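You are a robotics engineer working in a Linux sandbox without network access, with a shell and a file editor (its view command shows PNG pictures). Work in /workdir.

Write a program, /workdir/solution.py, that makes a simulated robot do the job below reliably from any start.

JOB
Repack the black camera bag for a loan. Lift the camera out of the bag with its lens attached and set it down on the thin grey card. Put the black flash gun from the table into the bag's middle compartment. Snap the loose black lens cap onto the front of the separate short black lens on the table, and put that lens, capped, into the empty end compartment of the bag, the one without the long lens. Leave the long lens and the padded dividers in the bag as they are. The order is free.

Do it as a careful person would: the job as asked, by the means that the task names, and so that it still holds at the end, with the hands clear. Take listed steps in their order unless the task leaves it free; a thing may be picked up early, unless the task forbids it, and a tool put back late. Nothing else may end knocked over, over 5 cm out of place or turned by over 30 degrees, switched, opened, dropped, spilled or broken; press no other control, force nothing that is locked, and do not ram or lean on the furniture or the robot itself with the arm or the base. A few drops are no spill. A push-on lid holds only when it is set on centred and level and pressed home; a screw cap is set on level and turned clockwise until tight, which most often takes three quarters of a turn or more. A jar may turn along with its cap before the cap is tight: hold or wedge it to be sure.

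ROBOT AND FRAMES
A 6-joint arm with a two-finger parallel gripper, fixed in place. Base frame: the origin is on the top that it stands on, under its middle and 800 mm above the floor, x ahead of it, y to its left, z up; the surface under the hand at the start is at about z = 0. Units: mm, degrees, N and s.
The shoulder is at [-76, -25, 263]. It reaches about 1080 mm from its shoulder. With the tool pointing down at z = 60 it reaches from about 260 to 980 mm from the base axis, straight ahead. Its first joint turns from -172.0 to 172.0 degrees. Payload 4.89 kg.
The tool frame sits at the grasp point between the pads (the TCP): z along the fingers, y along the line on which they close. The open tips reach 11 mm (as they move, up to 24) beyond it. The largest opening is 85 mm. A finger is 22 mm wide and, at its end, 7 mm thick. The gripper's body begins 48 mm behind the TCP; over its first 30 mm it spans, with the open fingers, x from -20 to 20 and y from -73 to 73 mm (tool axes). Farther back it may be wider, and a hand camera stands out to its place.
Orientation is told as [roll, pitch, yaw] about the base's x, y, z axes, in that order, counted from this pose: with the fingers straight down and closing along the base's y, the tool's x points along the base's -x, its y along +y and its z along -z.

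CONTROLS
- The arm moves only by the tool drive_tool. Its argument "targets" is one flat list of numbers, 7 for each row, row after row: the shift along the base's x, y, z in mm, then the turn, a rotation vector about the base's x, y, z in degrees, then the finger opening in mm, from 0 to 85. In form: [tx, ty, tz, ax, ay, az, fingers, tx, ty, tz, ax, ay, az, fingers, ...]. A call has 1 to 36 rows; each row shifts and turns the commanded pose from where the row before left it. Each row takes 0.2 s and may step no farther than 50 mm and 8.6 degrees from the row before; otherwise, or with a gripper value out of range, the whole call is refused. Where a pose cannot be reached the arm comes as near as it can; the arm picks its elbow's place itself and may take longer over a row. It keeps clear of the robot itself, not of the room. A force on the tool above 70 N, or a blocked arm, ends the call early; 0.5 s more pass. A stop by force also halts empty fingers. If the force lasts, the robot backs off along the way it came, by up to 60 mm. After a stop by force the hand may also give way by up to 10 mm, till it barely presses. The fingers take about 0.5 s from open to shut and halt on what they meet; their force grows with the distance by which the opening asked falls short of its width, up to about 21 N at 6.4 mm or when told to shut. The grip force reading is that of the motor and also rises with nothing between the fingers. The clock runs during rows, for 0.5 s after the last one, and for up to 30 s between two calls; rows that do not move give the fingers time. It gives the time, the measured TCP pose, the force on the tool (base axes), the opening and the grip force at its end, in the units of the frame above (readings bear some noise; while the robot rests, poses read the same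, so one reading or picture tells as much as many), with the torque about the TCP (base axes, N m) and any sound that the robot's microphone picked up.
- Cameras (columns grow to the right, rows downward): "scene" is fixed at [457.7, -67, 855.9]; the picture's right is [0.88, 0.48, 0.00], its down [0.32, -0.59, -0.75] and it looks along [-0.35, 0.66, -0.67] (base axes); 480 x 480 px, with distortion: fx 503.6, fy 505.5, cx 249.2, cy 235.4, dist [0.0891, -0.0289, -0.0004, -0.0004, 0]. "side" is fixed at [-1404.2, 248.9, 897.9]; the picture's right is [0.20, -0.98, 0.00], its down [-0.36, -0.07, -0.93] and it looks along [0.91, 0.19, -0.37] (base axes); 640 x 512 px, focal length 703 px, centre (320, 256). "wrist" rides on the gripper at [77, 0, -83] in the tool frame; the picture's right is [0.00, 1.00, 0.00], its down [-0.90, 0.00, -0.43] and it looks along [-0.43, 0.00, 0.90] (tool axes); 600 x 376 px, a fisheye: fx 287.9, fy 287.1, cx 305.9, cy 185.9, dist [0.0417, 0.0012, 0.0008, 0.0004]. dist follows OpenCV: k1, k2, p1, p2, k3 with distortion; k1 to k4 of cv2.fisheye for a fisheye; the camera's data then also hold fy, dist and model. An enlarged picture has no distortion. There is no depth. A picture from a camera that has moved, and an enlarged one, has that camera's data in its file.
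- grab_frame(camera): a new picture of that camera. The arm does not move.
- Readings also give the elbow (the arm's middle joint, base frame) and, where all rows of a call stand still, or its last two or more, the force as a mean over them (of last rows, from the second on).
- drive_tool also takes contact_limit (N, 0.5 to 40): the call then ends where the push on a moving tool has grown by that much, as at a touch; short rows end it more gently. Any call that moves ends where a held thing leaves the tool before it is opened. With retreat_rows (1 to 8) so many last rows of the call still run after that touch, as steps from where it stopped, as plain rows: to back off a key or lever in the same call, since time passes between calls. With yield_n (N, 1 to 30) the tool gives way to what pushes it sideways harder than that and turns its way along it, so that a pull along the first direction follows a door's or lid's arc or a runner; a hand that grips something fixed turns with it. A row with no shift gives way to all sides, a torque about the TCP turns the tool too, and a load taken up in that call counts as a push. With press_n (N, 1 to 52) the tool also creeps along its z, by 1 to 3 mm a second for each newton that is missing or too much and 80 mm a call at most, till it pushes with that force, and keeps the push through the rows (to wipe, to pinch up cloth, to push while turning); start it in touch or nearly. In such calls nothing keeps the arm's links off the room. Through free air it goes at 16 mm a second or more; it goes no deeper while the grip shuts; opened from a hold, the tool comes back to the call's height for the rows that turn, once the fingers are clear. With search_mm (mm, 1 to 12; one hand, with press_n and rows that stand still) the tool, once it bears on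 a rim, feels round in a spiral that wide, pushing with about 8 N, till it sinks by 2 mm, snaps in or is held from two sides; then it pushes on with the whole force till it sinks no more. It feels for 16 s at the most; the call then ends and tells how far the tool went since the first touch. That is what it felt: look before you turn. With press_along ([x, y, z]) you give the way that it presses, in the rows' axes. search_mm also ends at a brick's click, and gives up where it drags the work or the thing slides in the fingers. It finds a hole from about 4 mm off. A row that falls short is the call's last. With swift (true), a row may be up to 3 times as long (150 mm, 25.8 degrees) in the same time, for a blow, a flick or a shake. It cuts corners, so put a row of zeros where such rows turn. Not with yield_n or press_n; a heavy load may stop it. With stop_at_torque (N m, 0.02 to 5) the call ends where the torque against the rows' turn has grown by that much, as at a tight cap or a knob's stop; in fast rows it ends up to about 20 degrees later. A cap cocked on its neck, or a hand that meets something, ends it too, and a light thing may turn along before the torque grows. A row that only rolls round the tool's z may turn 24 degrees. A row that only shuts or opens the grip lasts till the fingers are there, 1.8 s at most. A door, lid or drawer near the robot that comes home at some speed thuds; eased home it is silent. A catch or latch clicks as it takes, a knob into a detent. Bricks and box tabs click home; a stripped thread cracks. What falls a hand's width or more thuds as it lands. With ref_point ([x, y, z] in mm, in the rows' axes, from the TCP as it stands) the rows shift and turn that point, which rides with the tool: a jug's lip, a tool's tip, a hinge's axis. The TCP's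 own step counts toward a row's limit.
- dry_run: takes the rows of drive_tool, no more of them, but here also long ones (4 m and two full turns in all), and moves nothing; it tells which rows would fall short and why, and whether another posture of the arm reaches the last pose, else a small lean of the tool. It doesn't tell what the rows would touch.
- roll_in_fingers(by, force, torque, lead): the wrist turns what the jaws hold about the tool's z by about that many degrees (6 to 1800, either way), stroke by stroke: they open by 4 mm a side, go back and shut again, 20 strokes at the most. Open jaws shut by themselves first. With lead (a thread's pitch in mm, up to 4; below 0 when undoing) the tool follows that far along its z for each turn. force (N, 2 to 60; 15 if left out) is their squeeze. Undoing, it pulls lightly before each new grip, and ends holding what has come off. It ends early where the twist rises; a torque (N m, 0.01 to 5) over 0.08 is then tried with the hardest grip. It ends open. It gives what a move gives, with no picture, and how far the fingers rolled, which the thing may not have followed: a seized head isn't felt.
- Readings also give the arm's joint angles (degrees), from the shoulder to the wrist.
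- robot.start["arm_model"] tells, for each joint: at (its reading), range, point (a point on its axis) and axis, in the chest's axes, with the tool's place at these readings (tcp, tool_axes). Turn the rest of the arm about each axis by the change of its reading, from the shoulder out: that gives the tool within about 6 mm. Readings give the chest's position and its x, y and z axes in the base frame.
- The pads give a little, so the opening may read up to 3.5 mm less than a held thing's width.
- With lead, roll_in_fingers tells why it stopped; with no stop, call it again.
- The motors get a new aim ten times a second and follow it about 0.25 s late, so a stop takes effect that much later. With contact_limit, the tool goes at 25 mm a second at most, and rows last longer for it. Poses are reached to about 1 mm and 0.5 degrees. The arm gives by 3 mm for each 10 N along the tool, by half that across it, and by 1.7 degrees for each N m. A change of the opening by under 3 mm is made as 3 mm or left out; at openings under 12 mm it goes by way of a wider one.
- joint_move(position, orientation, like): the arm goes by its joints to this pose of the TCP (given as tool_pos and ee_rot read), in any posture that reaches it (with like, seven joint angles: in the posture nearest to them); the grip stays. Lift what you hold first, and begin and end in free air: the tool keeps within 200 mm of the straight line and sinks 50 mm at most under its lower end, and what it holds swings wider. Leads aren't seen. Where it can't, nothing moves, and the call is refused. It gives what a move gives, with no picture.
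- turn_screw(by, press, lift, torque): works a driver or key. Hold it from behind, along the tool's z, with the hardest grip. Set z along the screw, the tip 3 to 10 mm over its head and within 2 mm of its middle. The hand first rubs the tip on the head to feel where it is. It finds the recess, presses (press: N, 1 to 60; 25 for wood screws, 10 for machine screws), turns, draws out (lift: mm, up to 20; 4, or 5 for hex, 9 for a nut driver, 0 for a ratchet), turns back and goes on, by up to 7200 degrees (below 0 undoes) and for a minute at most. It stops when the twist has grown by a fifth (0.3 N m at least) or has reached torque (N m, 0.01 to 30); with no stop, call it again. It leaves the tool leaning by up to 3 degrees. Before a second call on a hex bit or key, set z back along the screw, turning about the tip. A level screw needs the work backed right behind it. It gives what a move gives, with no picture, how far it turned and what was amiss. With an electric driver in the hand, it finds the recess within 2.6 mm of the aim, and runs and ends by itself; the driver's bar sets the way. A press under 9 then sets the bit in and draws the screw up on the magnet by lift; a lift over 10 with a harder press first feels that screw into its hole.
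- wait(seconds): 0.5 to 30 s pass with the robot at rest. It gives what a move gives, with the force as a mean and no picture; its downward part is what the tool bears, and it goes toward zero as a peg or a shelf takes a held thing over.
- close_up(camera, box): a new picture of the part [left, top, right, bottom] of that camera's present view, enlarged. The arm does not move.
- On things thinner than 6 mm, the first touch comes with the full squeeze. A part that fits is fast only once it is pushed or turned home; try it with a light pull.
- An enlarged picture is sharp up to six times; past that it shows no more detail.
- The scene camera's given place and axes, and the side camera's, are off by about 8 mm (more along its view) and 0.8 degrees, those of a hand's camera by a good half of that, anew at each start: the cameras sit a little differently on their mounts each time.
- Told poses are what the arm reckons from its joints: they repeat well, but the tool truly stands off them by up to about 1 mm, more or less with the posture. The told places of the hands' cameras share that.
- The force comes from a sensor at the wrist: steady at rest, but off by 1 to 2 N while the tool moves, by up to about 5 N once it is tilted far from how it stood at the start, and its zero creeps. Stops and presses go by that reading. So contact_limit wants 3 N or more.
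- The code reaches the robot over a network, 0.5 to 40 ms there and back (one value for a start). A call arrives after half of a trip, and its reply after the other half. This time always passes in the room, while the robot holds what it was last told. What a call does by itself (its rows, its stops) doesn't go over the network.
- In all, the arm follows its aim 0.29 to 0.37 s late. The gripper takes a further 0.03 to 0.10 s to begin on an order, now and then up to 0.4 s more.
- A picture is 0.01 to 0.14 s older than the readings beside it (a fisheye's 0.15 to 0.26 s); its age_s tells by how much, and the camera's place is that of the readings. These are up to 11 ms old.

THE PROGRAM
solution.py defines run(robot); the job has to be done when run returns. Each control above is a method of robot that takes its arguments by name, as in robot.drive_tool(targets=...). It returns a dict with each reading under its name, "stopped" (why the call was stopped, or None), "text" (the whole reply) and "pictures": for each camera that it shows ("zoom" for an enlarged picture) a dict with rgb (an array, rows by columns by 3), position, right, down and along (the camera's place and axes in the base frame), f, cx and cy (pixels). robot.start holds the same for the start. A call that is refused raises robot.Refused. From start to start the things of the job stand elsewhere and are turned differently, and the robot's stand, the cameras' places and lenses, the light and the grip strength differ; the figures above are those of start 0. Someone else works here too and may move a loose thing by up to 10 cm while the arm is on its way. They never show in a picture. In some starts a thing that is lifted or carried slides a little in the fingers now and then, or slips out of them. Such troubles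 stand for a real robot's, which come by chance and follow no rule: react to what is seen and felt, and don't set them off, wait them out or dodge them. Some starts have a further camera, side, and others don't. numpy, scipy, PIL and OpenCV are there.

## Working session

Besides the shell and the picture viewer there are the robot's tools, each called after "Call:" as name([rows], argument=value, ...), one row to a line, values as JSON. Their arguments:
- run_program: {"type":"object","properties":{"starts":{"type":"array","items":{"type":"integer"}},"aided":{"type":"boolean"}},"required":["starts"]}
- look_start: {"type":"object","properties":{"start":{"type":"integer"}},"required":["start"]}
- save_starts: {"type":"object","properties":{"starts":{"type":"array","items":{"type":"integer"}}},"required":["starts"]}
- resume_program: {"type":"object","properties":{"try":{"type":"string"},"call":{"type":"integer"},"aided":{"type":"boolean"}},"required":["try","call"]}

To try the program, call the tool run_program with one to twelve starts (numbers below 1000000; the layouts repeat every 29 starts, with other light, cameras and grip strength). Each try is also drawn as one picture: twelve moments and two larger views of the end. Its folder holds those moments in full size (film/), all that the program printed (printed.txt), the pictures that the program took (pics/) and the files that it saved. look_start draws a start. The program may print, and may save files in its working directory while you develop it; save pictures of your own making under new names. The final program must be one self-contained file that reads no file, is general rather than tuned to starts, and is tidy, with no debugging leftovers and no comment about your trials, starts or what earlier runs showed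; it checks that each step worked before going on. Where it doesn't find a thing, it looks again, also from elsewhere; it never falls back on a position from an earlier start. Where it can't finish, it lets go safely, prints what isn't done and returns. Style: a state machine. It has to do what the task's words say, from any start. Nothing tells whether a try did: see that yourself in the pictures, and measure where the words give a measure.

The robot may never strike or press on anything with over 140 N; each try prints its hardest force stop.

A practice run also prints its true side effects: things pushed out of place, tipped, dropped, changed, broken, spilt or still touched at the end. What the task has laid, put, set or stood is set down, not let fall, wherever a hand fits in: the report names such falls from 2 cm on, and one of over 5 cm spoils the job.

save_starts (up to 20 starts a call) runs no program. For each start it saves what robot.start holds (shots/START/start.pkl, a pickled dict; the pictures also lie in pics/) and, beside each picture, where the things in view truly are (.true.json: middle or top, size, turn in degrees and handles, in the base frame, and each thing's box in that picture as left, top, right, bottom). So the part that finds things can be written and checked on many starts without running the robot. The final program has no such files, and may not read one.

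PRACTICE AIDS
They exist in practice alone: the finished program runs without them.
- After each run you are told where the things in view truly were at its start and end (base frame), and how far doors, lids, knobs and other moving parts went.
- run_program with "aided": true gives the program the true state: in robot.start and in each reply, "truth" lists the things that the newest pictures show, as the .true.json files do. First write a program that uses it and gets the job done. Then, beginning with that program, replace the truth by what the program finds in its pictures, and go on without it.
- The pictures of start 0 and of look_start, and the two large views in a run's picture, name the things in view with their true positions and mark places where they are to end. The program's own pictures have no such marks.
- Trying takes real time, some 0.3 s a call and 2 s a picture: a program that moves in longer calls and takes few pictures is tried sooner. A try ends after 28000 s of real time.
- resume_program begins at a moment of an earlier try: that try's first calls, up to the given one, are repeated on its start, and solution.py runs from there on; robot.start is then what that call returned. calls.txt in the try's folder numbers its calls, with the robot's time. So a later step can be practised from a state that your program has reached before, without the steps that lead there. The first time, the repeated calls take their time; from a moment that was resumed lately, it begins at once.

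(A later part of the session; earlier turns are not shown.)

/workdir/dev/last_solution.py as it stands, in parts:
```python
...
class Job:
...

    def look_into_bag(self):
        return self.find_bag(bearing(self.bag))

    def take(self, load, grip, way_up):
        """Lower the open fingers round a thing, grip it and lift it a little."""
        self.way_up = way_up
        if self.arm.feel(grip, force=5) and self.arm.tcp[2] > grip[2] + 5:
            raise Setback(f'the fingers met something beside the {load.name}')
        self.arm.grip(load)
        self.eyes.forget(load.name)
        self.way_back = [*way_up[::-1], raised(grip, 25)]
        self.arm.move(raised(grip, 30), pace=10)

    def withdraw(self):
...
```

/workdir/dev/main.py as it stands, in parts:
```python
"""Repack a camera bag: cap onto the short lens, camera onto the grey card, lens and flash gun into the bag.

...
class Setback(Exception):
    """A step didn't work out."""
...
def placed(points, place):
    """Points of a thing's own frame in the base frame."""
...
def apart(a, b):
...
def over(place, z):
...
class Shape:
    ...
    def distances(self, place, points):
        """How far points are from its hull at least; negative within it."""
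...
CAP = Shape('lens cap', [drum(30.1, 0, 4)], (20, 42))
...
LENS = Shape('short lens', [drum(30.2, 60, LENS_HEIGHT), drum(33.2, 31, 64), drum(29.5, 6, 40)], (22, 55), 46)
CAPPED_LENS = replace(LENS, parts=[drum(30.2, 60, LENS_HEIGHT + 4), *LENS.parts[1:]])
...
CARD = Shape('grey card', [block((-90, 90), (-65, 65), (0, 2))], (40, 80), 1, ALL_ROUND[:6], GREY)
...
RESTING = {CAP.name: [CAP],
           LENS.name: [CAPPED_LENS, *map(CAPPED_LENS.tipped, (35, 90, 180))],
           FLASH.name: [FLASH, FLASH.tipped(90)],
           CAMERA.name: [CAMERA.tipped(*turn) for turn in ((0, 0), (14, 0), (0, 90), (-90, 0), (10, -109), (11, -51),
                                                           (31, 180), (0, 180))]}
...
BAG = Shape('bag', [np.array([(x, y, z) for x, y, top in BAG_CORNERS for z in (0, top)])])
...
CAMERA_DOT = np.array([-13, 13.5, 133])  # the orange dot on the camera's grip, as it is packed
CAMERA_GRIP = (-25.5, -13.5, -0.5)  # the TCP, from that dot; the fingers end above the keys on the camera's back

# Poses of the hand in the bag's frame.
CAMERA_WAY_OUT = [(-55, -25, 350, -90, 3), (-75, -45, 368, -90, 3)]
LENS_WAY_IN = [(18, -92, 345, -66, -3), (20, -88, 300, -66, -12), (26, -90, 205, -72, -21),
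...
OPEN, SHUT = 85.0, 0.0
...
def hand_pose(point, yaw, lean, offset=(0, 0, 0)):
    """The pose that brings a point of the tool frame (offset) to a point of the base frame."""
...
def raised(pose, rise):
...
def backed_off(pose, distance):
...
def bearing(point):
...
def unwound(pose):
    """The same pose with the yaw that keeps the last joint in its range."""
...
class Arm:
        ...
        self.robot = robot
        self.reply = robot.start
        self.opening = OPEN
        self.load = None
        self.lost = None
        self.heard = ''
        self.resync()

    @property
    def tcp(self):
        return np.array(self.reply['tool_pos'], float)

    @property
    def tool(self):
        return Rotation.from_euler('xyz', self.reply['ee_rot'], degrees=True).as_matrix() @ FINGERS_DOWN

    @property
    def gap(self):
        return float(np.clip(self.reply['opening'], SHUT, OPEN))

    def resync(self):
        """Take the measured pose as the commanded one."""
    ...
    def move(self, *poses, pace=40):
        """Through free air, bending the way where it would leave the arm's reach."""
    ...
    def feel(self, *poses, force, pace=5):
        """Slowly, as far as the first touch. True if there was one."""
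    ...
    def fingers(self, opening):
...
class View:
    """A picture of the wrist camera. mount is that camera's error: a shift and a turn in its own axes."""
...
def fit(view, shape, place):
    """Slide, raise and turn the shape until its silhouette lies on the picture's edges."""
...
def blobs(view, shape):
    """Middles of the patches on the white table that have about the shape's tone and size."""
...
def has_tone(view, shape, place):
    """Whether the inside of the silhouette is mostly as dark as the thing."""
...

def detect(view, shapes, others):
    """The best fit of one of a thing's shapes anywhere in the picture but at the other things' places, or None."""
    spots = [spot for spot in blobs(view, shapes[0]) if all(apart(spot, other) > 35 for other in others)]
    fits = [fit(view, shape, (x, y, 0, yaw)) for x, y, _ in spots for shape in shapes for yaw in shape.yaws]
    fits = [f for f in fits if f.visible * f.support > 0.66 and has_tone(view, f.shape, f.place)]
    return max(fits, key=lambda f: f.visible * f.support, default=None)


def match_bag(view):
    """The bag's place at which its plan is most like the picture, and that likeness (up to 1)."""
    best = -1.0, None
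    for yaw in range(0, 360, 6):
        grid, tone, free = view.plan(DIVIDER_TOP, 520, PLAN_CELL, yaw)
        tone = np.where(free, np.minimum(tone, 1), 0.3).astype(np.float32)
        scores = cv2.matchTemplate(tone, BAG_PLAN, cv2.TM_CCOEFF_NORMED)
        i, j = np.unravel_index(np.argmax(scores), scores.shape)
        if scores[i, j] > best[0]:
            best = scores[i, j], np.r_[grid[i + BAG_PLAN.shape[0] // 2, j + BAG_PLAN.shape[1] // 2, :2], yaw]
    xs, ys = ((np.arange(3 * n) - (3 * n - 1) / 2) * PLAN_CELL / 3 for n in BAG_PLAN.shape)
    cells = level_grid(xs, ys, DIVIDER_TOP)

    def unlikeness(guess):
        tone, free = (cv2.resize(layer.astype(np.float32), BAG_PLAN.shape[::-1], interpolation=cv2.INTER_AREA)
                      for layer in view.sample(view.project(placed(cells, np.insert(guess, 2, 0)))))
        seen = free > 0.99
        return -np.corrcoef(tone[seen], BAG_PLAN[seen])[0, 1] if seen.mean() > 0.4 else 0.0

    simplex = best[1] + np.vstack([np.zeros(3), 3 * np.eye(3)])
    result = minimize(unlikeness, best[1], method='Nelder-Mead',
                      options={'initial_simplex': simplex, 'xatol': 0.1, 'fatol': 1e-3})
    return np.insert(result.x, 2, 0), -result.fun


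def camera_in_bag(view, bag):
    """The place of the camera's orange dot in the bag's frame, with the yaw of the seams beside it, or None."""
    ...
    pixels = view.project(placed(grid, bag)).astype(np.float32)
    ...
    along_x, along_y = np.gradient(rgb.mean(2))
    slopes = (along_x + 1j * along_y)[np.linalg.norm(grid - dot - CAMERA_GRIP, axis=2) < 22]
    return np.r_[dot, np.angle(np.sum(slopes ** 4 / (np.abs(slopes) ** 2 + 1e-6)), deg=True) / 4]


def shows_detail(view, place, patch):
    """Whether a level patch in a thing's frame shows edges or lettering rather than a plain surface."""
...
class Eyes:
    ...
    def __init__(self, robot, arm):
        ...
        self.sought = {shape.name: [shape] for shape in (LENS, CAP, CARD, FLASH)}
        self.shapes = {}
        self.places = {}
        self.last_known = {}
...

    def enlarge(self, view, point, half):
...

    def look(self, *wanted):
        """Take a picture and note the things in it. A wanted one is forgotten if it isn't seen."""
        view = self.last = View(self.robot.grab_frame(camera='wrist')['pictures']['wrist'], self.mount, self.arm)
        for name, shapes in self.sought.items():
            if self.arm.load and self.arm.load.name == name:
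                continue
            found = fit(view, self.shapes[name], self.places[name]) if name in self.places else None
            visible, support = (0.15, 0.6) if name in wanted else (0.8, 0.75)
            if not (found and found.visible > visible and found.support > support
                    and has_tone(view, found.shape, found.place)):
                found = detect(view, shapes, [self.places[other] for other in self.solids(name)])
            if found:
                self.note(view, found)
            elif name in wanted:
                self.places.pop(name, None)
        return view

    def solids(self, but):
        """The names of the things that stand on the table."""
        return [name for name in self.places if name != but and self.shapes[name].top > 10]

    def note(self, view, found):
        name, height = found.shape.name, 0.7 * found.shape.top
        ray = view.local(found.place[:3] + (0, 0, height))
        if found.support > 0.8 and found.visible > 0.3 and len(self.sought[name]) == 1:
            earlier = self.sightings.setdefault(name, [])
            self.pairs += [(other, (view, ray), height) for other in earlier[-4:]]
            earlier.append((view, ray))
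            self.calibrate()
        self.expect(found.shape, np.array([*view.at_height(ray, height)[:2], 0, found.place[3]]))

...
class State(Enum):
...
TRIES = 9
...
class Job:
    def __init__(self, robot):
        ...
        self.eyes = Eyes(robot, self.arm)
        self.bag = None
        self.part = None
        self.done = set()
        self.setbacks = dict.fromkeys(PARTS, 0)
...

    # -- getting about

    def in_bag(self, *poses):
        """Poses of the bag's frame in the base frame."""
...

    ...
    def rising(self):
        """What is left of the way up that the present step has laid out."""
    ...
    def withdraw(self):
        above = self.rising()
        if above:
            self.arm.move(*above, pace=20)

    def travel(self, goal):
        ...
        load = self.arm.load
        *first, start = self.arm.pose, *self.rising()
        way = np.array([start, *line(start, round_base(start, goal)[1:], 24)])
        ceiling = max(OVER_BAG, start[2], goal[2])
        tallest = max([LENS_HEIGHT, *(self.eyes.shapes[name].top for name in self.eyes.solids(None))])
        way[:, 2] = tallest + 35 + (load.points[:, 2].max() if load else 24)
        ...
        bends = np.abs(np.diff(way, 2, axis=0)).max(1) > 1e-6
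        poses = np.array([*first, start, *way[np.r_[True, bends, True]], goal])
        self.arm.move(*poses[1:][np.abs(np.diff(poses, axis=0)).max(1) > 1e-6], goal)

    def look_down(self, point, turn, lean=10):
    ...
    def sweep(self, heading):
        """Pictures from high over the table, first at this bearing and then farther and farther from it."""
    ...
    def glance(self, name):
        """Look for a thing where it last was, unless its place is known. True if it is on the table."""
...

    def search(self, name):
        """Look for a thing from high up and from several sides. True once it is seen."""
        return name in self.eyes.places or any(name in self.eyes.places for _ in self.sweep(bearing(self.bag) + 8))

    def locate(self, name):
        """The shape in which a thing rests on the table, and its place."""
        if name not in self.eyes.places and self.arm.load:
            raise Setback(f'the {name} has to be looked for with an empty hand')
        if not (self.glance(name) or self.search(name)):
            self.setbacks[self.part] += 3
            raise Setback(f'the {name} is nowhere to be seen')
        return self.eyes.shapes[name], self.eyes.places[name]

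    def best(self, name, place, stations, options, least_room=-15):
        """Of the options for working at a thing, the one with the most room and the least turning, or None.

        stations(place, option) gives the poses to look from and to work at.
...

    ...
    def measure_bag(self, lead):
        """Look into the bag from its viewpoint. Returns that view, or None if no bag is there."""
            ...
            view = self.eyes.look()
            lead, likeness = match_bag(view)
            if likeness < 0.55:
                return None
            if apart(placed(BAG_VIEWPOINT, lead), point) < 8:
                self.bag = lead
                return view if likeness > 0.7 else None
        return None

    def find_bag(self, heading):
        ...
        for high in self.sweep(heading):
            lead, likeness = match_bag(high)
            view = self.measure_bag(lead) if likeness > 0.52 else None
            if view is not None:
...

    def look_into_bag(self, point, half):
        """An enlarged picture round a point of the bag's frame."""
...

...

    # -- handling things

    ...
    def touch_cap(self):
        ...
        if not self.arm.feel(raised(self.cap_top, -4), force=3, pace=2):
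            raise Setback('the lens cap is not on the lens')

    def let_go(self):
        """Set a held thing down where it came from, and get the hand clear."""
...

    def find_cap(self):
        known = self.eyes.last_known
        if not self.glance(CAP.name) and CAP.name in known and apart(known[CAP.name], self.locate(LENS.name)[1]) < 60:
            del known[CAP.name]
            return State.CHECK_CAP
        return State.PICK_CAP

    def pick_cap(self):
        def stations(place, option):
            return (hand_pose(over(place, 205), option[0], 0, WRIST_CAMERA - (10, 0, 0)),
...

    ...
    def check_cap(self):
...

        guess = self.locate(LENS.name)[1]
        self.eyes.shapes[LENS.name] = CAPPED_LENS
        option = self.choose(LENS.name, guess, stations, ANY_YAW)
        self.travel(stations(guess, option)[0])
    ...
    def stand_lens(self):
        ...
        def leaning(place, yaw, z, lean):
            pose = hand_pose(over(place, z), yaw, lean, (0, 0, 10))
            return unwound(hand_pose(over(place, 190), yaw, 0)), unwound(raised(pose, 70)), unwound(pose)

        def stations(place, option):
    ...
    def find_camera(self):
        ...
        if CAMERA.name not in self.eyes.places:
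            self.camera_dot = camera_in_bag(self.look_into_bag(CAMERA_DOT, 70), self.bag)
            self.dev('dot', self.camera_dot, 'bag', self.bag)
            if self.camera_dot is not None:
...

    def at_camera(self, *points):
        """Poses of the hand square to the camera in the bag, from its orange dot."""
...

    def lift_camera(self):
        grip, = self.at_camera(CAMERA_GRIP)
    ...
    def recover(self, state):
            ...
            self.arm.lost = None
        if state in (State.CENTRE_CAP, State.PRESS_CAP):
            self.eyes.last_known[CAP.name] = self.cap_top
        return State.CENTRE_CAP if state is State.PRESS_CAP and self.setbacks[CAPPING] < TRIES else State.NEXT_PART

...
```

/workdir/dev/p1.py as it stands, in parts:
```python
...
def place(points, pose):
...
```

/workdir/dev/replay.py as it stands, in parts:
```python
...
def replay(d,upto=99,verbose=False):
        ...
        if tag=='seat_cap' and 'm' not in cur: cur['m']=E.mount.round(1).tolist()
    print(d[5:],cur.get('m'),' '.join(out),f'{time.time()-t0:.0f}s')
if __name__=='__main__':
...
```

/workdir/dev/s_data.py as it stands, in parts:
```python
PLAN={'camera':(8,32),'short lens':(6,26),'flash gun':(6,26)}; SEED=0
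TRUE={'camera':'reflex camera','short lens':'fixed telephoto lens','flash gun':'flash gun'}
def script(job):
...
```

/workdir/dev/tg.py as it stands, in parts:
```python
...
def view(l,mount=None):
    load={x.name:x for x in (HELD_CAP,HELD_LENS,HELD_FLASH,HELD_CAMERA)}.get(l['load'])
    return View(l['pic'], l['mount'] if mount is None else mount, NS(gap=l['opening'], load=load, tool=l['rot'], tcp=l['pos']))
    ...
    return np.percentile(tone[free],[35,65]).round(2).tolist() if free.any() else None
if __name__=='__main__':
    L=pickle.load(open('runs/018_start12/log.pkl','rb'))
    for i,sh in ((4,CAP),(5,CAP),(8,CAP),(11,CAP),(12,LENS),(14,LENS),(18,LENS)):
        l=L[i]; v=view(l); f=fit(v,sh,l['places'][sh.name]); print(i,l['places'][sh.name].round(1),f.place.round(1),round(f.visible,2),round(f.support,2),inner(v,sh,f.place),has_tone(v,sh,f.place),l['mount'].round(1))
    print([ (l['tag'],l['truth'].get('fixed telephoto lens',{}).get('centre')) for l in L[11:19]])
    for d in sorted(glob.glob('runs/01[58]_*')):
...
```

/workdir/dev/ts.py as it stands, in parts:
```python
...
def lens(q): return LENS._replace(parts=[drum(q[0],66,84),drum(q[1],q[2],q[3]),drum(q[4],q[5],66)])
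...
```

```bash
cd /workdir && cat > dev/ed.py <<'E'
class Ed:
    def __init__(s,p='/workdir/dev/main.py'): s.p=p; s.s=open(p).read()
    def rep(s,a,b,cnt=1):
        n=s.s.count(a); assert n>=1,('missing',a); assert cnt!=1 or n==1,(n,a)
        s.s=s.s.replace(a,b)
    def between(s,a,b,new):
        i=s.s.index(a); j=s.s.index(b,i); s.s=s.s[:i]+new+s.s[j:]
    def save(s): compile(s.s,s.p,'exec'); open(s.p,'w').write(s.s)
E
python3 - <<'E'
import sys; sys.path.insert(0,'dev')
from ed import Ed
e=Ed(); rep,between=e.rep,e.between
between('def detect(view, shapes, others):','def match_bag','''def likeness(found):
    return found.visible * found.support


def detect(view, shapes, spots):
    """The best fit of one of a thing's shapes at one of these spots, or None."""
    fits = [fit(view, shape, (x, y, 0, yaw)) for x, y, _ in spots for shape in shapes for yaw in shape.yaws]
    return max((f for f in fits if likeness(f) > 0.66 and has_tone(view, f.shape, f.place)), key=likeness, default=None)


''')
rep('''            lead, likeness = match_bag(view)
            if likeness < 0.55:''','''            lead, score = match_bag(view)
            if score < 0.55:''')
rep('return view if likeness > 0.7','return view if score > 0.7')
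rep('''            lead, likeness = match_bag(high)
            view = self.measure_bag(lead) if likeness > 0.52''','''            lead, score = match_bag(high)
            view = self.measure_bag(lead) if score > 0.52''')
rep('"""The bag\'s place at which its plan is most like the picture, and that likeness (up to 1)."""','"""The bag\'s place at which its plan is most like the picture, and a score for that (up to 1)."""')
between('    def look(self, *wanted):','    def note(self','''    def look(self, *wanted):
        """Take a picture and note the things in it. A wanted one is forgotten if it isn't seen."""
        view = self.last = View(self.robot.grab_frame(camera='wrist')['pictures']['wrist'], self.mount, self.arm)
        for name, shapes in self.sought.items():
            if self.arm.load and self.arm.load.name == name:
                continue
            found = self.follow(view, name, *((0.15, 0.6) if name in wanted else (0.8, 0.75)))
            if not found or (len(shapes) > 1 and name in wanted and found.support < 0.85):
                anew = detect(view, shapes, [spot for spot in blobs(view, shapes[0]) if self.is_vacant(spot, name)])
                found = max(filter(None, (found, anew)), key=likeness, default=None)
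            if found:
                self.note(view, found)
            elif name in wanted:
                self.places.pop(name, None)
        return view

    def follow(self, view, name, visible, support):
        """The fit of a thing at its known place if that is good enough, else None."""
        if name not in self.places:
            return None
        found = fit(view, self.shapes[name], self.places[name])
        good = found.visible > visible and found.support > support and has_tone(view, found.shape, found.place)
        return found if good else None

    def is_vacant(self, spot, name):
        """Whether neither the bag nor a thing other than the named one stands at a spot."""
        return (self.bag is None or BAG.distances(self.bag, spot) > -10) and all(
            apart(spot, place) > 35 for other, place in self.places.items() if other not in (name, CAP.name, CARD.name))

''')
rep('''        self.shapes = {}
        self.places = {}''','''        self.bag = None
        self.shapes = {}
        self.places = {}''')
rep('''        self.bag = None
        self.part = None''','''        self.part = None''')
rep('''    # -- getting about
''','''    @property
    def bag(self):
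        return self.eyes.bag

    # -- getting about
''')
rep('self.bag = lead','self.eyes.bag = lead')
rep('for name in self.eyes.solids(None))])','for name in self.eyes.places)])')
rep('''        self.arm.move(*poses[1:][np.abs(np.diff(poses, axis=0)).max(1) > 1e-6], goal)
''','''        self.arm.move(*poses[1:-1][np.abs(np.diff(poses[1:], axis=0)).max(1) > 1e-6], goal)
''')
rep('''        poses = np.array([*first, start, *way[np.r_[True, bends, True]], goal])
        self.arm.move(*poses[1:-1][np.abs(np.diff(poses[1:], axis=0)).max(1) > 1e-6], goal)
''','''        self.arm.move(*above, *way[np.r_[way[0, 2] > start[2], bends, way[-1, 2] > goal[2]]], goal)
''')
rep('''        *first, start = self.arm.pose, *self.rising()
''','''        above = self.rising()
        start = above[-1] if above else self.arm.pose
''')
between('    def search(self, name):','    def best(self','''    def search(self, name):
        """Look for a thing from high up and from several sides. True once it is seen."""
        if name in self.eyes.places or any(name in self.eyes.places for _ in self.sweep(bearing(self.bag) + 8)):
            return True
        self.setbacks[self.part] += TRIES // 2
        return False

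    def locate(self, name):
        """The shape in which a thing rests on the table, and its place."""
        if name not in self.eyes.places and self.arm.load:
            raise Setback(f'the {name} has to be looked for with an empty hand')
        if not (self.glance(name) or self.search(name)):
            raise Setback(f'the {name} is nowhere to be seen')
        return self.eyes.shapes[name], self.eyes.places[name]

''')
between('    def look_into_bag(self','    # -- handling things','''    def look_into_bag(self):
        return self.find_bag(bearing(self.bag))

    def is_stowed(self, name, compartment):
        """True if a thing left the hand over the bag, isn't seen outside it, and its compartment is now filled."""
        view = self.look_into_bag()
        left = self.eyes.last_known.get(name)
        if name in self.eyes.places or left is None or BAG.distances(self.bag, over(left, 1)) > 30:
            return False
        middle = placed((*np.mean(compartment[:2], axis=1), compartment[2]), self.bag)
        return shows_detail(self.eyes.enlarge(view, middle, 100), self.bag, compartment)

''')
rep('''            self.camera_dot = camera_in_bag(self.look_into_bag(CAMERA_DOT, 70), self.bag)
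''','''            view = self.eyes.enlarge(self.look_into_bag(), placed(CAMERA_DOT, self.bag), 70)
            self.camera_dot = camera_in_bag(view, self.bag)
''')
between('    def find_cap(self):','    def pick_cap(self):','''    def find_cap(self):
        """A cap that isn't on the table may lie on the lens."""
        if self.glance(CAP.name):
            return State.PICK_CAP
        left = self.eyes.last_known.get(CAP.name)
        at_lens = left is not None and apart(left, self.locate(LENS.name)[1]) < 60
        return State.PICK_CAP if not at_lens and self.search(CAP.name) else State.CHECK_CAP

''')
rep('''        guess = self.locate(LENS.name)[1]
        self.eyes.shapes[LENS.name] = CAPPED_LENS
''','''        self.eyes.last_known.pop(CAP.name, None)
        guess = self.locate(LENS.name)[1]
        self.eyes.shapes[LENS.name] = CAPPED_LENS
''')
rep('''            raise Setback('the lens cap is not on the lens')
''','''            raise Setback('the lens cap is not on the lens')
        self.eyes.last_known[CAP.name] = self.cap_top
''')
rep('''        if state in (State.CENTRE_CAP, State.PRESS_CAP):
            self.eyes.last_known[CAP.name] = self.cap_top
''','')
rep('''            pose = hand_pose(over(place, z), yaw, lean, (0, 0, 10))
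            return unwound(hand_pose(over(place, 190), yaw, 0)), unwound(raised(pose, 70)), unwound(pose)
''','''            pose = unwound(hand_pose(over(place, z), yaw, lean, (0, 0, 10)))
            return hand_pose(over(place, 190), pose[3], 0), raised(pose, 70), pose
''')
between('    def at_camera(self','    def lift_camera(self):','''    def at_camera(self, *poses):
        """Poses that are counted from the orange dot of the camera in the bag, in the base frame."""
        return self.in_bag(*((*placed(pose[:3], self.camera_dot), pose[3] + self.camera_dot[3], pose[4]) for pose in poses))

    def right_camera(self):
        """A camera that has tipped onto its lens stands up when its grip is pushed back."""
        before, back = self.at_camera(*CAMERA_PUSH)
        self.arm.fingers(SHUT)
        self.way_up = [backed_off(before, 170)]
        self.arm.move(backed_off(before, 170), backed_off(before, 55))
        if self.arm.feel(before, force=4):
            raise Setback('the fingers met something beside the camera')
        self.arm.feel(back, force=5, pace=3)
        self.arm.move(before, pace=4)
        self.withdraw()
        self.arm.fingers(OPEN)
        self.camera_righted = True
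        return State.FIND_CAMERA

''')
rep('''CAMERA_GRIP = (-25.5, -13.5, -0.5)  # the TCP, from that dot; the fingers end above the keys on the camera's back

# Poses of the hand in the bag's frame.
''','''
# Poses of the hand, counted from that dot. The grip ends above the keys on the camera's back.
CAMERA_GRIP = (-25.5, -13.5, -0.5, -90, 0)
CAMERA_PUSH = [(23, -13.5, 2, 0, -8), (-18, -13.5, 2, 0, -8)]
# Poses of the hand in the bag's frame.
''')
rep('grid - dot - CAMERA_GRIP, axis=2','grid - dot - CAMERA_GRIP[:3], axis=2')
e.save()
E
sed -i 's/^    load={x.name:x for x in (HELD_CAP,HELD_LENS,HELD_FLASH,HELD_CAMERA)}/    load={x.name:x for x in (HELD_CAP,HELD_LENS,HELD_FLASH,HELD_CAMERA)}/' dev/tg.py
cat > dev/tdrop.py <<'E'
from tg import *
import time
TRUE={'camera':'reflex camera','short lens':'fixed telephoto lens','flash gun':'flash gun'}
def test(d,i,name):
    L=test.L.setdefault(d,None) or pickle.load(open(d+'/log.pkl','rb')); test.L={d:L}
    l=L[i]; v=view(l); t=l['truth'][TRUE[name]]; t0=time.time(); shapes=RESTING[name]
    spots=[s for s in blobs(v,shapes[0]) if BAG.distances(l['bag'],s)>-10]
    fits=[fit(v,sh,(x,y,0,yaw)) for x,y,_ in spots for sh in shapes for yaw in sh.yaws]
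    fits.sort(key=likeness,reverse=True)
    seen=[]; out=[]
    for f in fits:
        k=(shapes.index(f.shape),round(f.place[0]/40),round(f.place[1]/40))
        if k in seen: continue
        seen.append(k); out.append(f'v{k[0]} e{apart(f.place,t["centre"]):.0f} y{f.place[3]%360:.0f} {f.visible:.2f}*{f.support:.2f}{"" if has_tone(v,f.shape,f.place) else " TONE"}')
        if len(out)==3: break
    print(d[5:],i,name,'z',round(l['pos'][2]),'tilt',t['tilt'],len(spots),'|',' | '.join(out),f'{time.time()-t0:.0f}s')
test.L={}
if __name__=='__main__':
    for s,name,k in ((26,'camera',0),(24,'short lens',1),(28,'short lens',1),(23,'short lens',1),(22,'short lens',1),(26,'flash gun',2),(22,'flash gun',2),(25,'flash gun',2)):
        d=f'runs/026_start{s}'; L=pickle.load(open(d+'/log.pkl','rb')); test.L={d:L}
        idx=[i for i,l in enumerate(L) if l['tag'].split(' ')[1]=='']
        for i in idx[4*k+1:4*k+4]: test(d,i,name)
E
PYTHONPATH=$PYTHONPATH:dev python3 dev/tdrop.py
```

```text
026_start26 13 camera z 504 tilt 100 2 | v4 e22 y300 0.96*0.91 | v3 e9 y208 0.86*0.87 | v5 e21 y297 0.99*0.73 3s
026_start26 14 camera z 355 tilt 100 4 | v4 e21 y300 0.98*0.94 | v3 e10 y210 0.85*0.89 | v5 e20 y297 0.95*0.73 6s
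026_start26 15 camera z 335 tilt 100 2 | v4 e22 y300 0.97*0.91 | v3 e10 y210 0.85*0.87 | v5 e21 y297 0.94*0.73 3s
026_start24 20 short lens z 505 tilt 35 1 | v1 e1 y220 1.00*0.90 | v1 e6 y16 1.00*0.86 | v2 e8 y207 1.00*0.54 0s
026_start24 21 short lens z 355 tilt 35 1 | v1 e3 y218 1.00*1.00 | v1 e7 y321 1.00*0.81 | v2 e6 y16 1.00*0.47 0s
026_start24 22 short lens z 335 tilt 35 1 | v1 e2 y217 1.00*0.97 | v1 e2 y218 1.00*0.95 | v0 e1 y0 0.78*0.76 0s
026_start28 20 short lens z 505 tilt 90 1 | v2 e9 y73 1.00*0.94 | v1 e7 y74 1.00*0.79 | v3 e18 y0 0.99*0.57 0s
026_start28 21 short lens z 356 tilt 90 1 | v2 e9 y73 1.00*0.95 | v1 e8 y70 1.00*0.68 | v3 e18 y0 0.96*0.52 0s
026_start28 22 short lens z 335 tilt 90 1 | v2 e9 y73 1.00*0.94 | v1 e8 y76 1.00*0.66 | v3 e19 y0 0.94*0.49 0s
026_start23 26 short lens z 504 tilt 90 1 | v2 e8 y331 1.00*0.94 | v1 e6 y329 1.00*0.78 | v3 e17 y0 1.00*0.64 0s
026_start23 27 short lens z 356 tilt 90 2 | v2 e8 y331 1.00*0.93 | v1 e6 y328 1.00*0.68 | v3 e17 y0 1.00*0.61 0s
026_start23 28 short lens z 335 tilt 90 1 | v2 e8 y331 1.00*0.92 | v1 e1 y153 1.00*0.63 | v0 e16 y0 1.00*0.56 0s
026_start22 20 short lens z 505 tilt 0 1 | v0 e1 y0 1.00*1.00 | v3 e1 y0 1.00*1.00 | v1 e12 y275 1.00*0.47 0s
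026_start22 21 short lens z 355 tilt 0 1 | v0 e1 y0 1.00*1.00 | v3 e1 y0 1.00*1.00 | v1 e14 y273 1.00*0.59 0s
026_start22 22 short lens z 335 tilt 0 1 | v0 e1 y0 1.00*1.00 | v3 e1 y0 1.00*1.00 | v1 e10 y4 1.00*0.35 0s
026_start26 27 flash gun z 504 tilt 90 4 | v1 e1 y299 0.98*0.82 | v0 e11 y299 0.80*0.84 | v1 e468 y258 1.00*0.53 1s
026_start26 28 flash gun z 355 tilt 90 3 | v1 e1 y299 0.98*0.65 | v1 e467 y258 0.66*0.68 | v0 e148 y63 0.66*0.60 1s
026_start26 29 flash gun z 335 tilt 90 3 | v1 e2 y299 0.98*0.72 | v1 e34 y123 0.91*0.63 | v0 e10 y299 0.79*0.66 1s
026_start22 27 flash gun z 505 tilt 90 3 | v0 e3 y282 1.00*0.95 | v0 e19 y103 0.91*0.56 | v1 e12 y282 1.00*0.49 1s
026_start22 28 flash gun z 355 tilt 90 2 | v0 e3 y282 1.00*0.95 | v0 e77 y97 0.93*0.37 | v1 e61 y194 0.93*0.31 TONE 0s
026_start22 29 flash gun z 335 tilt 90 2 | v0 e3 y283 1.00*0.72 | v0 e34 y102 0.99*0.56 | v1 e36 y104 1.00*0.50 0s
026_start25 27 flash gun z 505 tilt 90 2 | v0 e3 y74 1.00*0.96 | v0 e30 y250 0.99*0.52 | v1 e15 y74 1.00*0.42 TONE 0s
026_start25 28 flash gun z 355 tilt 90 2 | v0 e3 y73 1.00*0.96 | v0 e23 y73 0.90*0.51 | v1 e61 y161 0.93*0.30 TONE 0s
026_start25 29 flash gun z 334 tilt 90 2 | v0 e4 y74 1.00*0.94 | v0 e29 y249 0.99*0.50 | v1 e50 y247 0.93*0.40 0s
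```

```bash
cd /workdir && wc -l dev/main.py && sed -n 1,420p dev/main.py
```

```text
1411 dev/main.py
"""Repack a camera bag: cap onto the short lens, camera onto the grey card, lens and flash gun into the bag.

Everything is found with the wrist camera, by fitting the things' outlines against the white table and a
plan of the bag to its inside. The camera's mounting error is solved for from those same sightings.

A pose of the hand is [x, y, z, yaw, lean]; a positive lean tips the fingers toward the wrist camera's side.
A place of a thing is [x, y, z, yaw]. Units are mm, degrees and N.
"""
import math
from collections import namedtuple
from dataclasses import dataclass, replace
from enum import Enum, auto
from functools import cached_property

import cv2
import numpy as np
from scipy import ndimage
from scipy.optimize import minimize
from scipy.spatial import ConvexHull
from scipy.spatial.transform import Rotation


class Setback(Exception):
    """A step didn't work out."""


# ---------------------------------------------------------------- geometry

def spin(angle):
    c, s = math.cos(math.radians(angle)), math.sin(math.radians(angle))
    return np.array([[c, -s, 0.0], [s, c, 0.0], [0.0, 0.0, 1.0]])


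def placed(points, place):
    """Points of a thing's own frame in the base frame."""
    return np.asarray(points, float) @ spin(place[3]).T + place[:3]


def nearest_turn(angle, reference):
    return reference + (angle - reference + 180) % 360 - 180


def apart(a, b):
    return math.hypot(a[0] - b[0], a[1] - b[1])


def over(place, z):
    return np.array([place[0], place[1], z], float)


def block(xs, ys, zs, bevel=0.0):
    corners = np.array([(x, y, z) for x in xs for y in ys for z in zs], float)
    inward = np.sign(corners.mean(0) - corners) * bevel
    return np.vstack([corners + inward * (1 - axis) for axis in np.eye(3)])


def drum(radius, bottom, top):
    angles = np.linspace(0, 2 * math.pi, 48, endpoint=False)
    return np.array([(radius * math.cos(a), radius * math.sin(a), z) for a in angles for z in (bottom, top)])


def level_grid(xs, ys, z):
    return np.stack(np.broadcast_arrays(xs[:, None], ys[None, :], z), -1)


def arch(heights):
    """The heights of a string drawn taut over these."""
    index = np.arange(len(heights))
    return np.max([np.interp(index, (i, j), heights[[i, j]], 0, 0) for i in index for j in index[i:]], axis=0)


# ---------------------------------------------------------------- the things

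DARK, GREY = (0.0, 0.33), (0.3, 0.75)
SHADE = 0.5  # the share of its tone that a thing keeps in a shadow
ALL_ROUND = range(0, 360, 30)


@dataclass(frozen=True, eq=False)
class Shape:
    """A thing as it rests on the table."""
    name: str
    parts: list  # convex pieces
    girth: tuple = ()  # range of the largest circle inside its silhouette
    middle: float = 0  # height of its axis or centre
    yaws: range = range(1)  # headings from which a fit is started
    tones: tuple = DARK  # brightness relative to the table
    slack: float = 0.8  # how true the pieces are
    pitch: float = 0  # how far it has tipped toward its y

    @cached_property
    def top(self):
        return np.vstack(self.parts)[:, 2].max()

    @cached_property
    def faces(self):
        return ConvexHull(np.vstack(self.parts)).equations

    def tipped(self, pitch, roll=0):
        turn = Rotation.from_euler('yx', [roll, -pitch], degrees=True)
        parts = [turn.apply(part - (0, 0, self.middle)) for part in self.parts]
        middle = -np.vstack(parts)[:, 2].min()
        return replace(self, parts=[part + (0, 0, middle) for part in parts], middle=middle, pitch=pitch,
                       yaws=ALL_ROUND if pitch % 180 else self.yaws)

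    def distances(self, place, points):
        """How far points are from its hull at least; negative within it."""
        return np.max((points - place[:3]) @ spin(place[3]) @ self.faces[:, :3].T + self.faces[:, 3], axis=-1)


LENS_HEIGHT, CAP_HEIGHT, CAP_WIDTH = 84, 5, 60
CAP = Shape('lens cap', [drum(30.1, 0, 4)], (20, 42))
CAP_LABEL = ((-14, 14), (-14, 14), 4)  # a level patch: x, y, height
LENS = Shape('short lens', [drum(30.2, 60, LENS_HEIGHT), drum(33.2, 31, 64), drum(29.5, 6, 40)], (22, 55), 46)
CAPPED_LENS = replace(LENS, parts=[drum(30.2, 60, LENS_HEIGHT + 4), *LENS.parts[1:]])
FLASH = Shape('flash gun', [block((-40, 20), (-19, 19), (0, 60), 3.5), block((26, 75), (-15, 15), (4, 56), 3.5),
                            block((-44, 48), (-13, 13), (8, 52), 1)], (14, 55), 30, ALL_ROUND)
CARD = Shape('grey card', [block((-90, 90), (-65, 65), (0, 2))], (40, 80), 1, ALL_ROUND[:6], GREY)
# The camera stands on its side as it does in the bag, with its grip up and its lens along y.
CAMERA = Shape('camera', [block((-25, 35), (-50, -3), (0, 107), 4), block((-28, 35), (-49, 17), (89, 123), 7),
                          block((-48, -23), (-51, 4), (28, 69), 6),
                          *(drum(*size)[:, [0, 2, 1]] + (0, 0, 50) for size in ((33, -5, 25), (35, 25, 70), (29, 70, 82)))],
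               (26, 75), 50, ALL_ROUND, slack=3)
# The ways in which a thing can come to rest once it has been lifted.
RESTING = {CAP.name: [CAP],
           LENS.name: [CAPPED_LENS, *map(CAPPED_LENS.tipped, (35, 90, 180))],
           FLASH.name: [FLASH, FLASH.tipped(90)],
           CAMERA.name: [CAMERA.tipped(*turn) for turn in ((0, 0), (14, 0), (0, 90), (-90, 0), (10, -109), (11, -51),
                                                           (31, 180), (0, 180))]}

# The bag's frame: origin under the middle compartment, x toward the back wall, y toward the long lens.
# BAG_PLAN is its inside as seen from BAG_VIEWPOINT, dark to light, drawn at the height of the dividers'
# tops; rows run along x and columns along y.
BAG_PLAN = np.array([[' .:+#'.index(mark) for mark in row] for row in (
    '....:+::.     :++:...............:##: .:###',
    '....::..    .:+:. ............... .##...+##',
    '+::.....    ::...::::+++++++:::... :#+...##',
    '#:..... .   ...:+++#########++:.    :#: ..#',
    ':....      .:++++:::::::::::...      +#....',
    '....  .  .:++::............: .       .++...',
    '..   .  .:::....   ..     .+:.        .#: .',
    '.. .   .::...::      ...  :#+.         :+..',
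    '      ..... .##   ......  +##.        ..:: ',
    '            .##. ......  .:##.  ....  ...:.',
    '            .##:  .      .:##.        ..:.:',
    '            .##:  ...   ..:##.        ..:..',
    '             ##:    . ....:##:       ...:. ',
    '             ##+         .:##+       ..::. ',
    '.            ###.        .:##+       ..:+: ',
    '.            +##.        .:###      ...:+. ',
    '.            :##:        .:###       ..:+. ',
    '.            .##:        .:###.      .::+. ',
    '.            .##+  ..    .:+##.     ..::+. ',
    '.             ##+ ..:.   .:+##.     ..:::. ',
    '.             +##  ..     :+##.     ...::. ',
    '.             :#:         .:#+       ..::. ',
    '.              :           .:.       ...:. ',
    ':.     ....:...........::. .:.:::.......:. ',
    ':::...::::::::..::.... .::...:::::::::.... ',
    '.::+:++++++++:::::.     .:+::::++++++++::. ',
    ' ..:++++++++++++++:      :+++++########+:. ',
    '. ..:++++++++++++++      :###########+::.  ',
    '..  .::+:+++++++#++.     .##########++:.   ',
)], np.float32)
PLAN_CELL, DIVIDER_TOP = 8, 142
BAG_VIEWPOINT = (10, -25, 470)
BAG_CORNERS = [(-150, 20, 192), (-148, 60, 195), (-125, 110, 200), (-92, 168, 140), (35, 215, 245), (120, 215, 130),
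               (171, 99, 275), (171, -11, 280), (100, -110, 270), (105, -251, 150), (45, -262, 245), (-70, -245, 90),
               (-115, -180, 40), (-132, -90, 150)]
BAG = Shape('bag', [np.array([(x, y, z) for x, y, top in BAG_CORNERS for z in (0, top)])])
OVER_BAG = 340
END_COMPARTMENT = ((-15, 45), (-145, -90), 100)  # the patches that the lens and the flash gun cover
MIDDLE_COMPARTMENT = ((-45, 55), (-25, 25), 70)
CAMERA_DOT = np.array([-13, 13.5, 133])  # the orange dot on the camera's grip, as it is packed

# Poses of the hand, counted from that dot. The grip ends above the keys on the camera's back.
CAMERA_GRIP = (-25.5, -13.5, -0.5, -90, 0)
CAMERA_PUSH = [(23, -13.5, 2, 0, -8), (-18, -13.5, 2, 0, -8)]
# Poses of the hand in the bag's frame.
CAMERA_WAY_OUT = [(-55, -25, 350, -90, 3), (-75, -45, 368, -90, 3)]
LENS_WAY_IN = [(18, -92, 345, -66, -3), (20, -88, 300, -66, -12), (26, -90, 205, -72, -21),
               (28, -94, 160, -77, -22), (19, -107, 122, -71, -16), (14, -111, 104, -72, -14)]
FLASH_WAY_IN = [(0, -22, 335, 4, 0), (4, -8, 260, 4, -8), (8, -2.5, 160, 4, -10)]

# A load in the hand: the range of its width, and the room that it takes in the tool frame.
Load = namedtuple('Load', 'name widths points')
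CAP_HANG = 20
HELD_CAP = Load(CAP.name, (57, 63), block((-22, 0, 22), (-22, 0, 22), (15, CAP_HANG)))
HELD_LENS = Load(LENS.name, (58, 70), block((-33, 0, 33), (-25, 0, 25), (-25, 62)))
HELD_FLASH = Load(FLASH.name, (34, 42), block((-60, 0, 60), (-19, 19), (0, 45, 100)))
HELD_FLAT_FLASH = HELD_FLASH._replace(widths=(55, 64))
HELD_CAMERA = Load(CAMERA.name, (59, 71), block((-48, 0, 46), (-40, 30, 105), (-5, 122)))
HELD_BARREL = Load(CAMERA.name, (58, 73), block((-65, 0, 65), (-55, 0, 55), (0, 120)))


# ---------------------------------------------------------------- the arm

FINGERS_DOWN = np.diag([-1.0, 1.0, -1.0])
BASE_AXIS, SHOULDER_HEIGHT = np.array([60.0, 0.0]), 263
WRIST_CAMERA = np.array([77.0, 0.0, -83.0])
OPEN, SHUT = 85.0, 0.0
# The hand, and the wrist camera's line of sight, as balls in the tool frame: x, y, z, radius.
HAND_BALLS = np.array([(0, 38, 5, 18), (0, -38, 5, 18), (0, 52, -45, 24), (0, -52, -45, 24), (50, 0, -50, 10),
                       (80, 0, -97, 22), (-40, 0, -100, 20), (0, 0, -150, 45), (0, 0, -242, 55)], float)


def hand_axes(yaw, lean):
    return Rotation.from_euler('ZY', [yaw, lean], degrees=True).as_matrix() @ FINGERS_DOWN


def hand_pose(point, yaw, lean, offset=(0, 0, 0)):
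    """The pose that brings a point of the tool frame (offset) to a point of the base frame."""
    return np.array([*(np.asarray(point[:3], float) - hand_axes(yaw, lean) @ offset), yaw, lean])


def raised(pose, rise):
    return pose + np.array([0, 0, rise, 0, 0])


def backed_off(pose, distance):
    return hand_pose(pose, pose[3], pose[4], (0, 0, distance))


def tip_length(opening):
    """How far the finger tips reach beyond the TCP."""
    return math.sqrt(57.5 ** 2 - (opening / 2 - 5.7) ** 2) - 33


def bearing(point):
    return math.degrees(math.atan2(point[1] - BASE_AXIS[1], point[0] - BASE_AXIS[0]))


def line(start, poses, pace):
    """Small steps from a pose through others."""
    steps = []
    for pose in poses:
        change = pose - start
        count = math.ceil(max(np.linalg.norm(change[:3]) / pace, math.hypot(*change[3:]) / min(7, pace / 2), 0.5))
        steps += [start + change * (i + 1) / count for i in range(count)]
        start = pose
    return steps


def round_base(start, goal):
    """Poses from one to another, on an arc round the robot's base where a straight line would cut it close."""
    count = 2 + int(abs(bearing(goal) - bearing(start)) / 50)
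    way = np.linspace(start, goal, count)
    polar = np.linspace(*((bearing(pose), apart(pose, BASE_AXIS)) for pose in (start, goal)), count)
    way[:, :2] = [BASE_AXIS + radius * spin(angle)[:2, 0] for angle, radius in polar]
    return way


# amiss: too far (1), too near (-1) or in reach (0); roll: the last joint's angle; balls: the forearm's end.
Posture = namedtuple('Posture', 'amiss roll balls')


def posture(pose):
    side, _, along = hand_axes(pose[3], pose[4]).T
    wrist = pose[:3] - 242 * along - (*BASE_AXIS, SHOULDER_HEIGHT)
    swing = math.atan2(wrist[1], wrist[0]) - math.asin(134 / max(math.hypot(*wrist[:2]), 134))
    outward, across = spin(math.degrees(swing)).T[:2]
    link = np.cross(across, along)
    link /= np.linalg.norm(link)
    out, up = (wrist + 100 * link) @ outward, wrist[2] + 100 * link[2]
    span = math.hypot(out, up)
    roll = math.degrees(math.atan2(np.cross(link, side) @ along, side @ link))
    upper_arm = math.atan2(up, out) + math.acos(min(1.0, (425 ** 2 + span ** 2 - 392 ** 2) / (850 * span)))
    amiss = 1 if span > 810 else -1 if out < 160 or math.degrees(upper_arm) > 103 else 0
    balls = [(*(pose[:3] - 242 * along + 100 * link - aside * across), 45) for aside in (0, 50, 100, 145)]
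    return Posture(amiss, nearest_turn(roll, math.degrees(swing) - pose[3]), np.array(balls))


def reachable(pose):
    amiss, roll, balls = posture(pose)
    return not amiss and abs(roll) < 171 and balls[:, 2].min() > 130


def into_reach(pose):
    """The pose, shifted toward or away from the base until the arm reaches it."""
    pose = np.array(pose, float)
    outward = spin(bearing(pose))[:2, 0]
    for _ in range(150):
        amiss = posture(pose).amiss
        if not amiss:
            break
        pose[:2] -= 2 * amiss * outward
    return pose


def unwound(pose):
    """The same pose with the yaw that keeps the last joint in its range."""
    pose = np.array(pose, float)
    for _ in range(2):
        roll = posture(pose).roll
        pose[3] += roll - np.clip(nearest_turn(roll, 0), -170, 170)
    return pose


class Arm:
    """Moves the hand along straight lines and watches what it holds."""

    def __init__(self, robot):
        self.robot = robot
        self.reply = robot.start
        self.opening = OPEN
        self.load = None
        self.lost = None
        self.heard = ''
        self.resync()

    @property
    def tcp(self):
        return np.array(self.reply['tool_pos'], float)

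    @property
    def tool(self):
        return Rotation.from_euler('xyz', self.reply['ee_rot'], degrees=True).as_matrix() @ FINGERS_DOWN

    @property
    def gap(self):
        return float(np.clip(self.reply['opening'], SHUT, OPEN))

    def resync(self):
        """Take the measured pose as the commanded one."""
        self.axes = self.tool
        yaw, lean, _ = Rotation.from_matrix(self.axes @ FINGERS_DOWN).as_euler('ZYX', degrees=True)
        joints = self.reply['joint angles']
        self.pose = np.array([*self.tcp, nearest_turn(yaw, joints[0] - joints[-1]), lean])

    def drive(self, poses, **options):
        """One row for each pose. False if a touch or a force ended the move."""
        rows = []
        for pose in poses:
            axes = hand_axes(pose[3], pose[4])
            turn = Rotation.from_matrix(axes @ self.axes.T).as_rotvec(degrees=True)
            rows.append([*(pose[:3] - self.pose[:3]), *turn, self.opening])
            self.pose, self.axes = np.array(pose, float), axes
        for first in range(0, len(rows), 36):
            self.reply = self.robot.drive_tool(targets=np.ravel(rows[first:first + 36]).tolist(), **options)
            lines = self.reply['text'].split('\n')
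            self.heard += ' '.join(line for line in lines if line.startswith('heard'))
            short = 'out of reach' in self.reply['text']
            if self.reply['stopped'] or short:
                self.resync()
            if self.load and not self.load.widths[0] < self.gap < self.load.widths[1]:
                self.lost, self.load = (self.load.name, self.tcp), None
                raise Setback(f'the {self.lost[0]} slipped out of the fingers')
            if short:
                raise Setback('a pose was out of reach')
            if self.reply['stopped']:
                return False
        return True

    def move(self, *poses, pace=40):
        """Through free air, bending the way where it would leave the arm's reach."""
        steps = [into_reach(step) for step in line(self.pose, poses, pace)]
        if not self.drive(line(self.pose, steps, 45) + steps[-1:] * 2):
            raise Setback('the hand ran into something')
        self.resync()

    def feel(self, *poses, force, pace=5):
        """Slowly, as far as the first touch. True if there was one."""
        return not self.drive(line(self.pose, poses, pace), contact_limit=force)

    def rest(self):
        self.drive([self.pose] * 2)

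    def fingers(self, opening):
        self.opening, self.load = opening, None
        self.rest()

    def grip(self, load):
        self.fingers(SHUT)
        if not load.widths[0] < self.gap < load.widths[1]:
            raise Setback(f'the fingers missed the {load.name}')
        self.load = load

    def press(self, force):
        self.drive([self.pose] * 5, press_n=force)


# ---------------------------------------------------------------- seeing

class View:
    """A picture of the wrist camera. mount is that camera's error: a shift and a turn in its own axes."""

    def __init__(self, picture, mount, arm):
        self.picture, self.mount = picture, mount
        self.origin = np.array(picture['position'], float)
        self.axes = np.column_stack([picture[key] for key in ('right', 'down', 'along')])
        light = np.asarray(picture['rgb'], np.float32).mean(2) ** 2
        grey = np.sqrt(cv2.GaussianBlur(light, (0, 0), 0.6))
        self.tone = grey / np.percentile(grey, 90)
        self.free = np.zeros(grey.shape, np.uint8)
        self.free[3:-3, 3:-3] = 1
        half, tip = arm.gap / 2, tip_length(arm.gap)
        profile = ((half - 4, tip + 4), (half + 16, tip + 4), (half + 38, tip - 50), (76, -70), (10, -66),
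                   (half - 4, tip - 45))
        screens = [np.array([(x, side * y, z) for x in (-17, 17) for y, z in profile]) for side in (-1, 1)]
        if arm.load is HELD_CAMERA:
            screens.append(arm.load.points)
        for points in screens:
            pixels = self.project(points @ arm.tool.T + arm.tcp)
            cv2.fillConvexPoly(self.free, cv2.convexHull(pixels.astype(np.int32)), 0)

    def camera(self, mount=None):
        mount = self.mount if mount is None else mount
        turn = Rotation.from_rotvec(mount[3:], degrees=True).as_matrix()
        return self.origin + self.axes @ mount[:3], self.axes @ turn

    def local(self, points):
        origin, axes = self.camera()
        return (np.asarray(points, float) - origin) @ axes

    def at_height(self, ray, z, mount=None):
        """Where a ray, given in the camera's axes, comes to a height."""
        origin, axes = self.camera(mount)
        ray = axes @ ray
        return origin + ray * (z - origin[2]) / ray[2]
```

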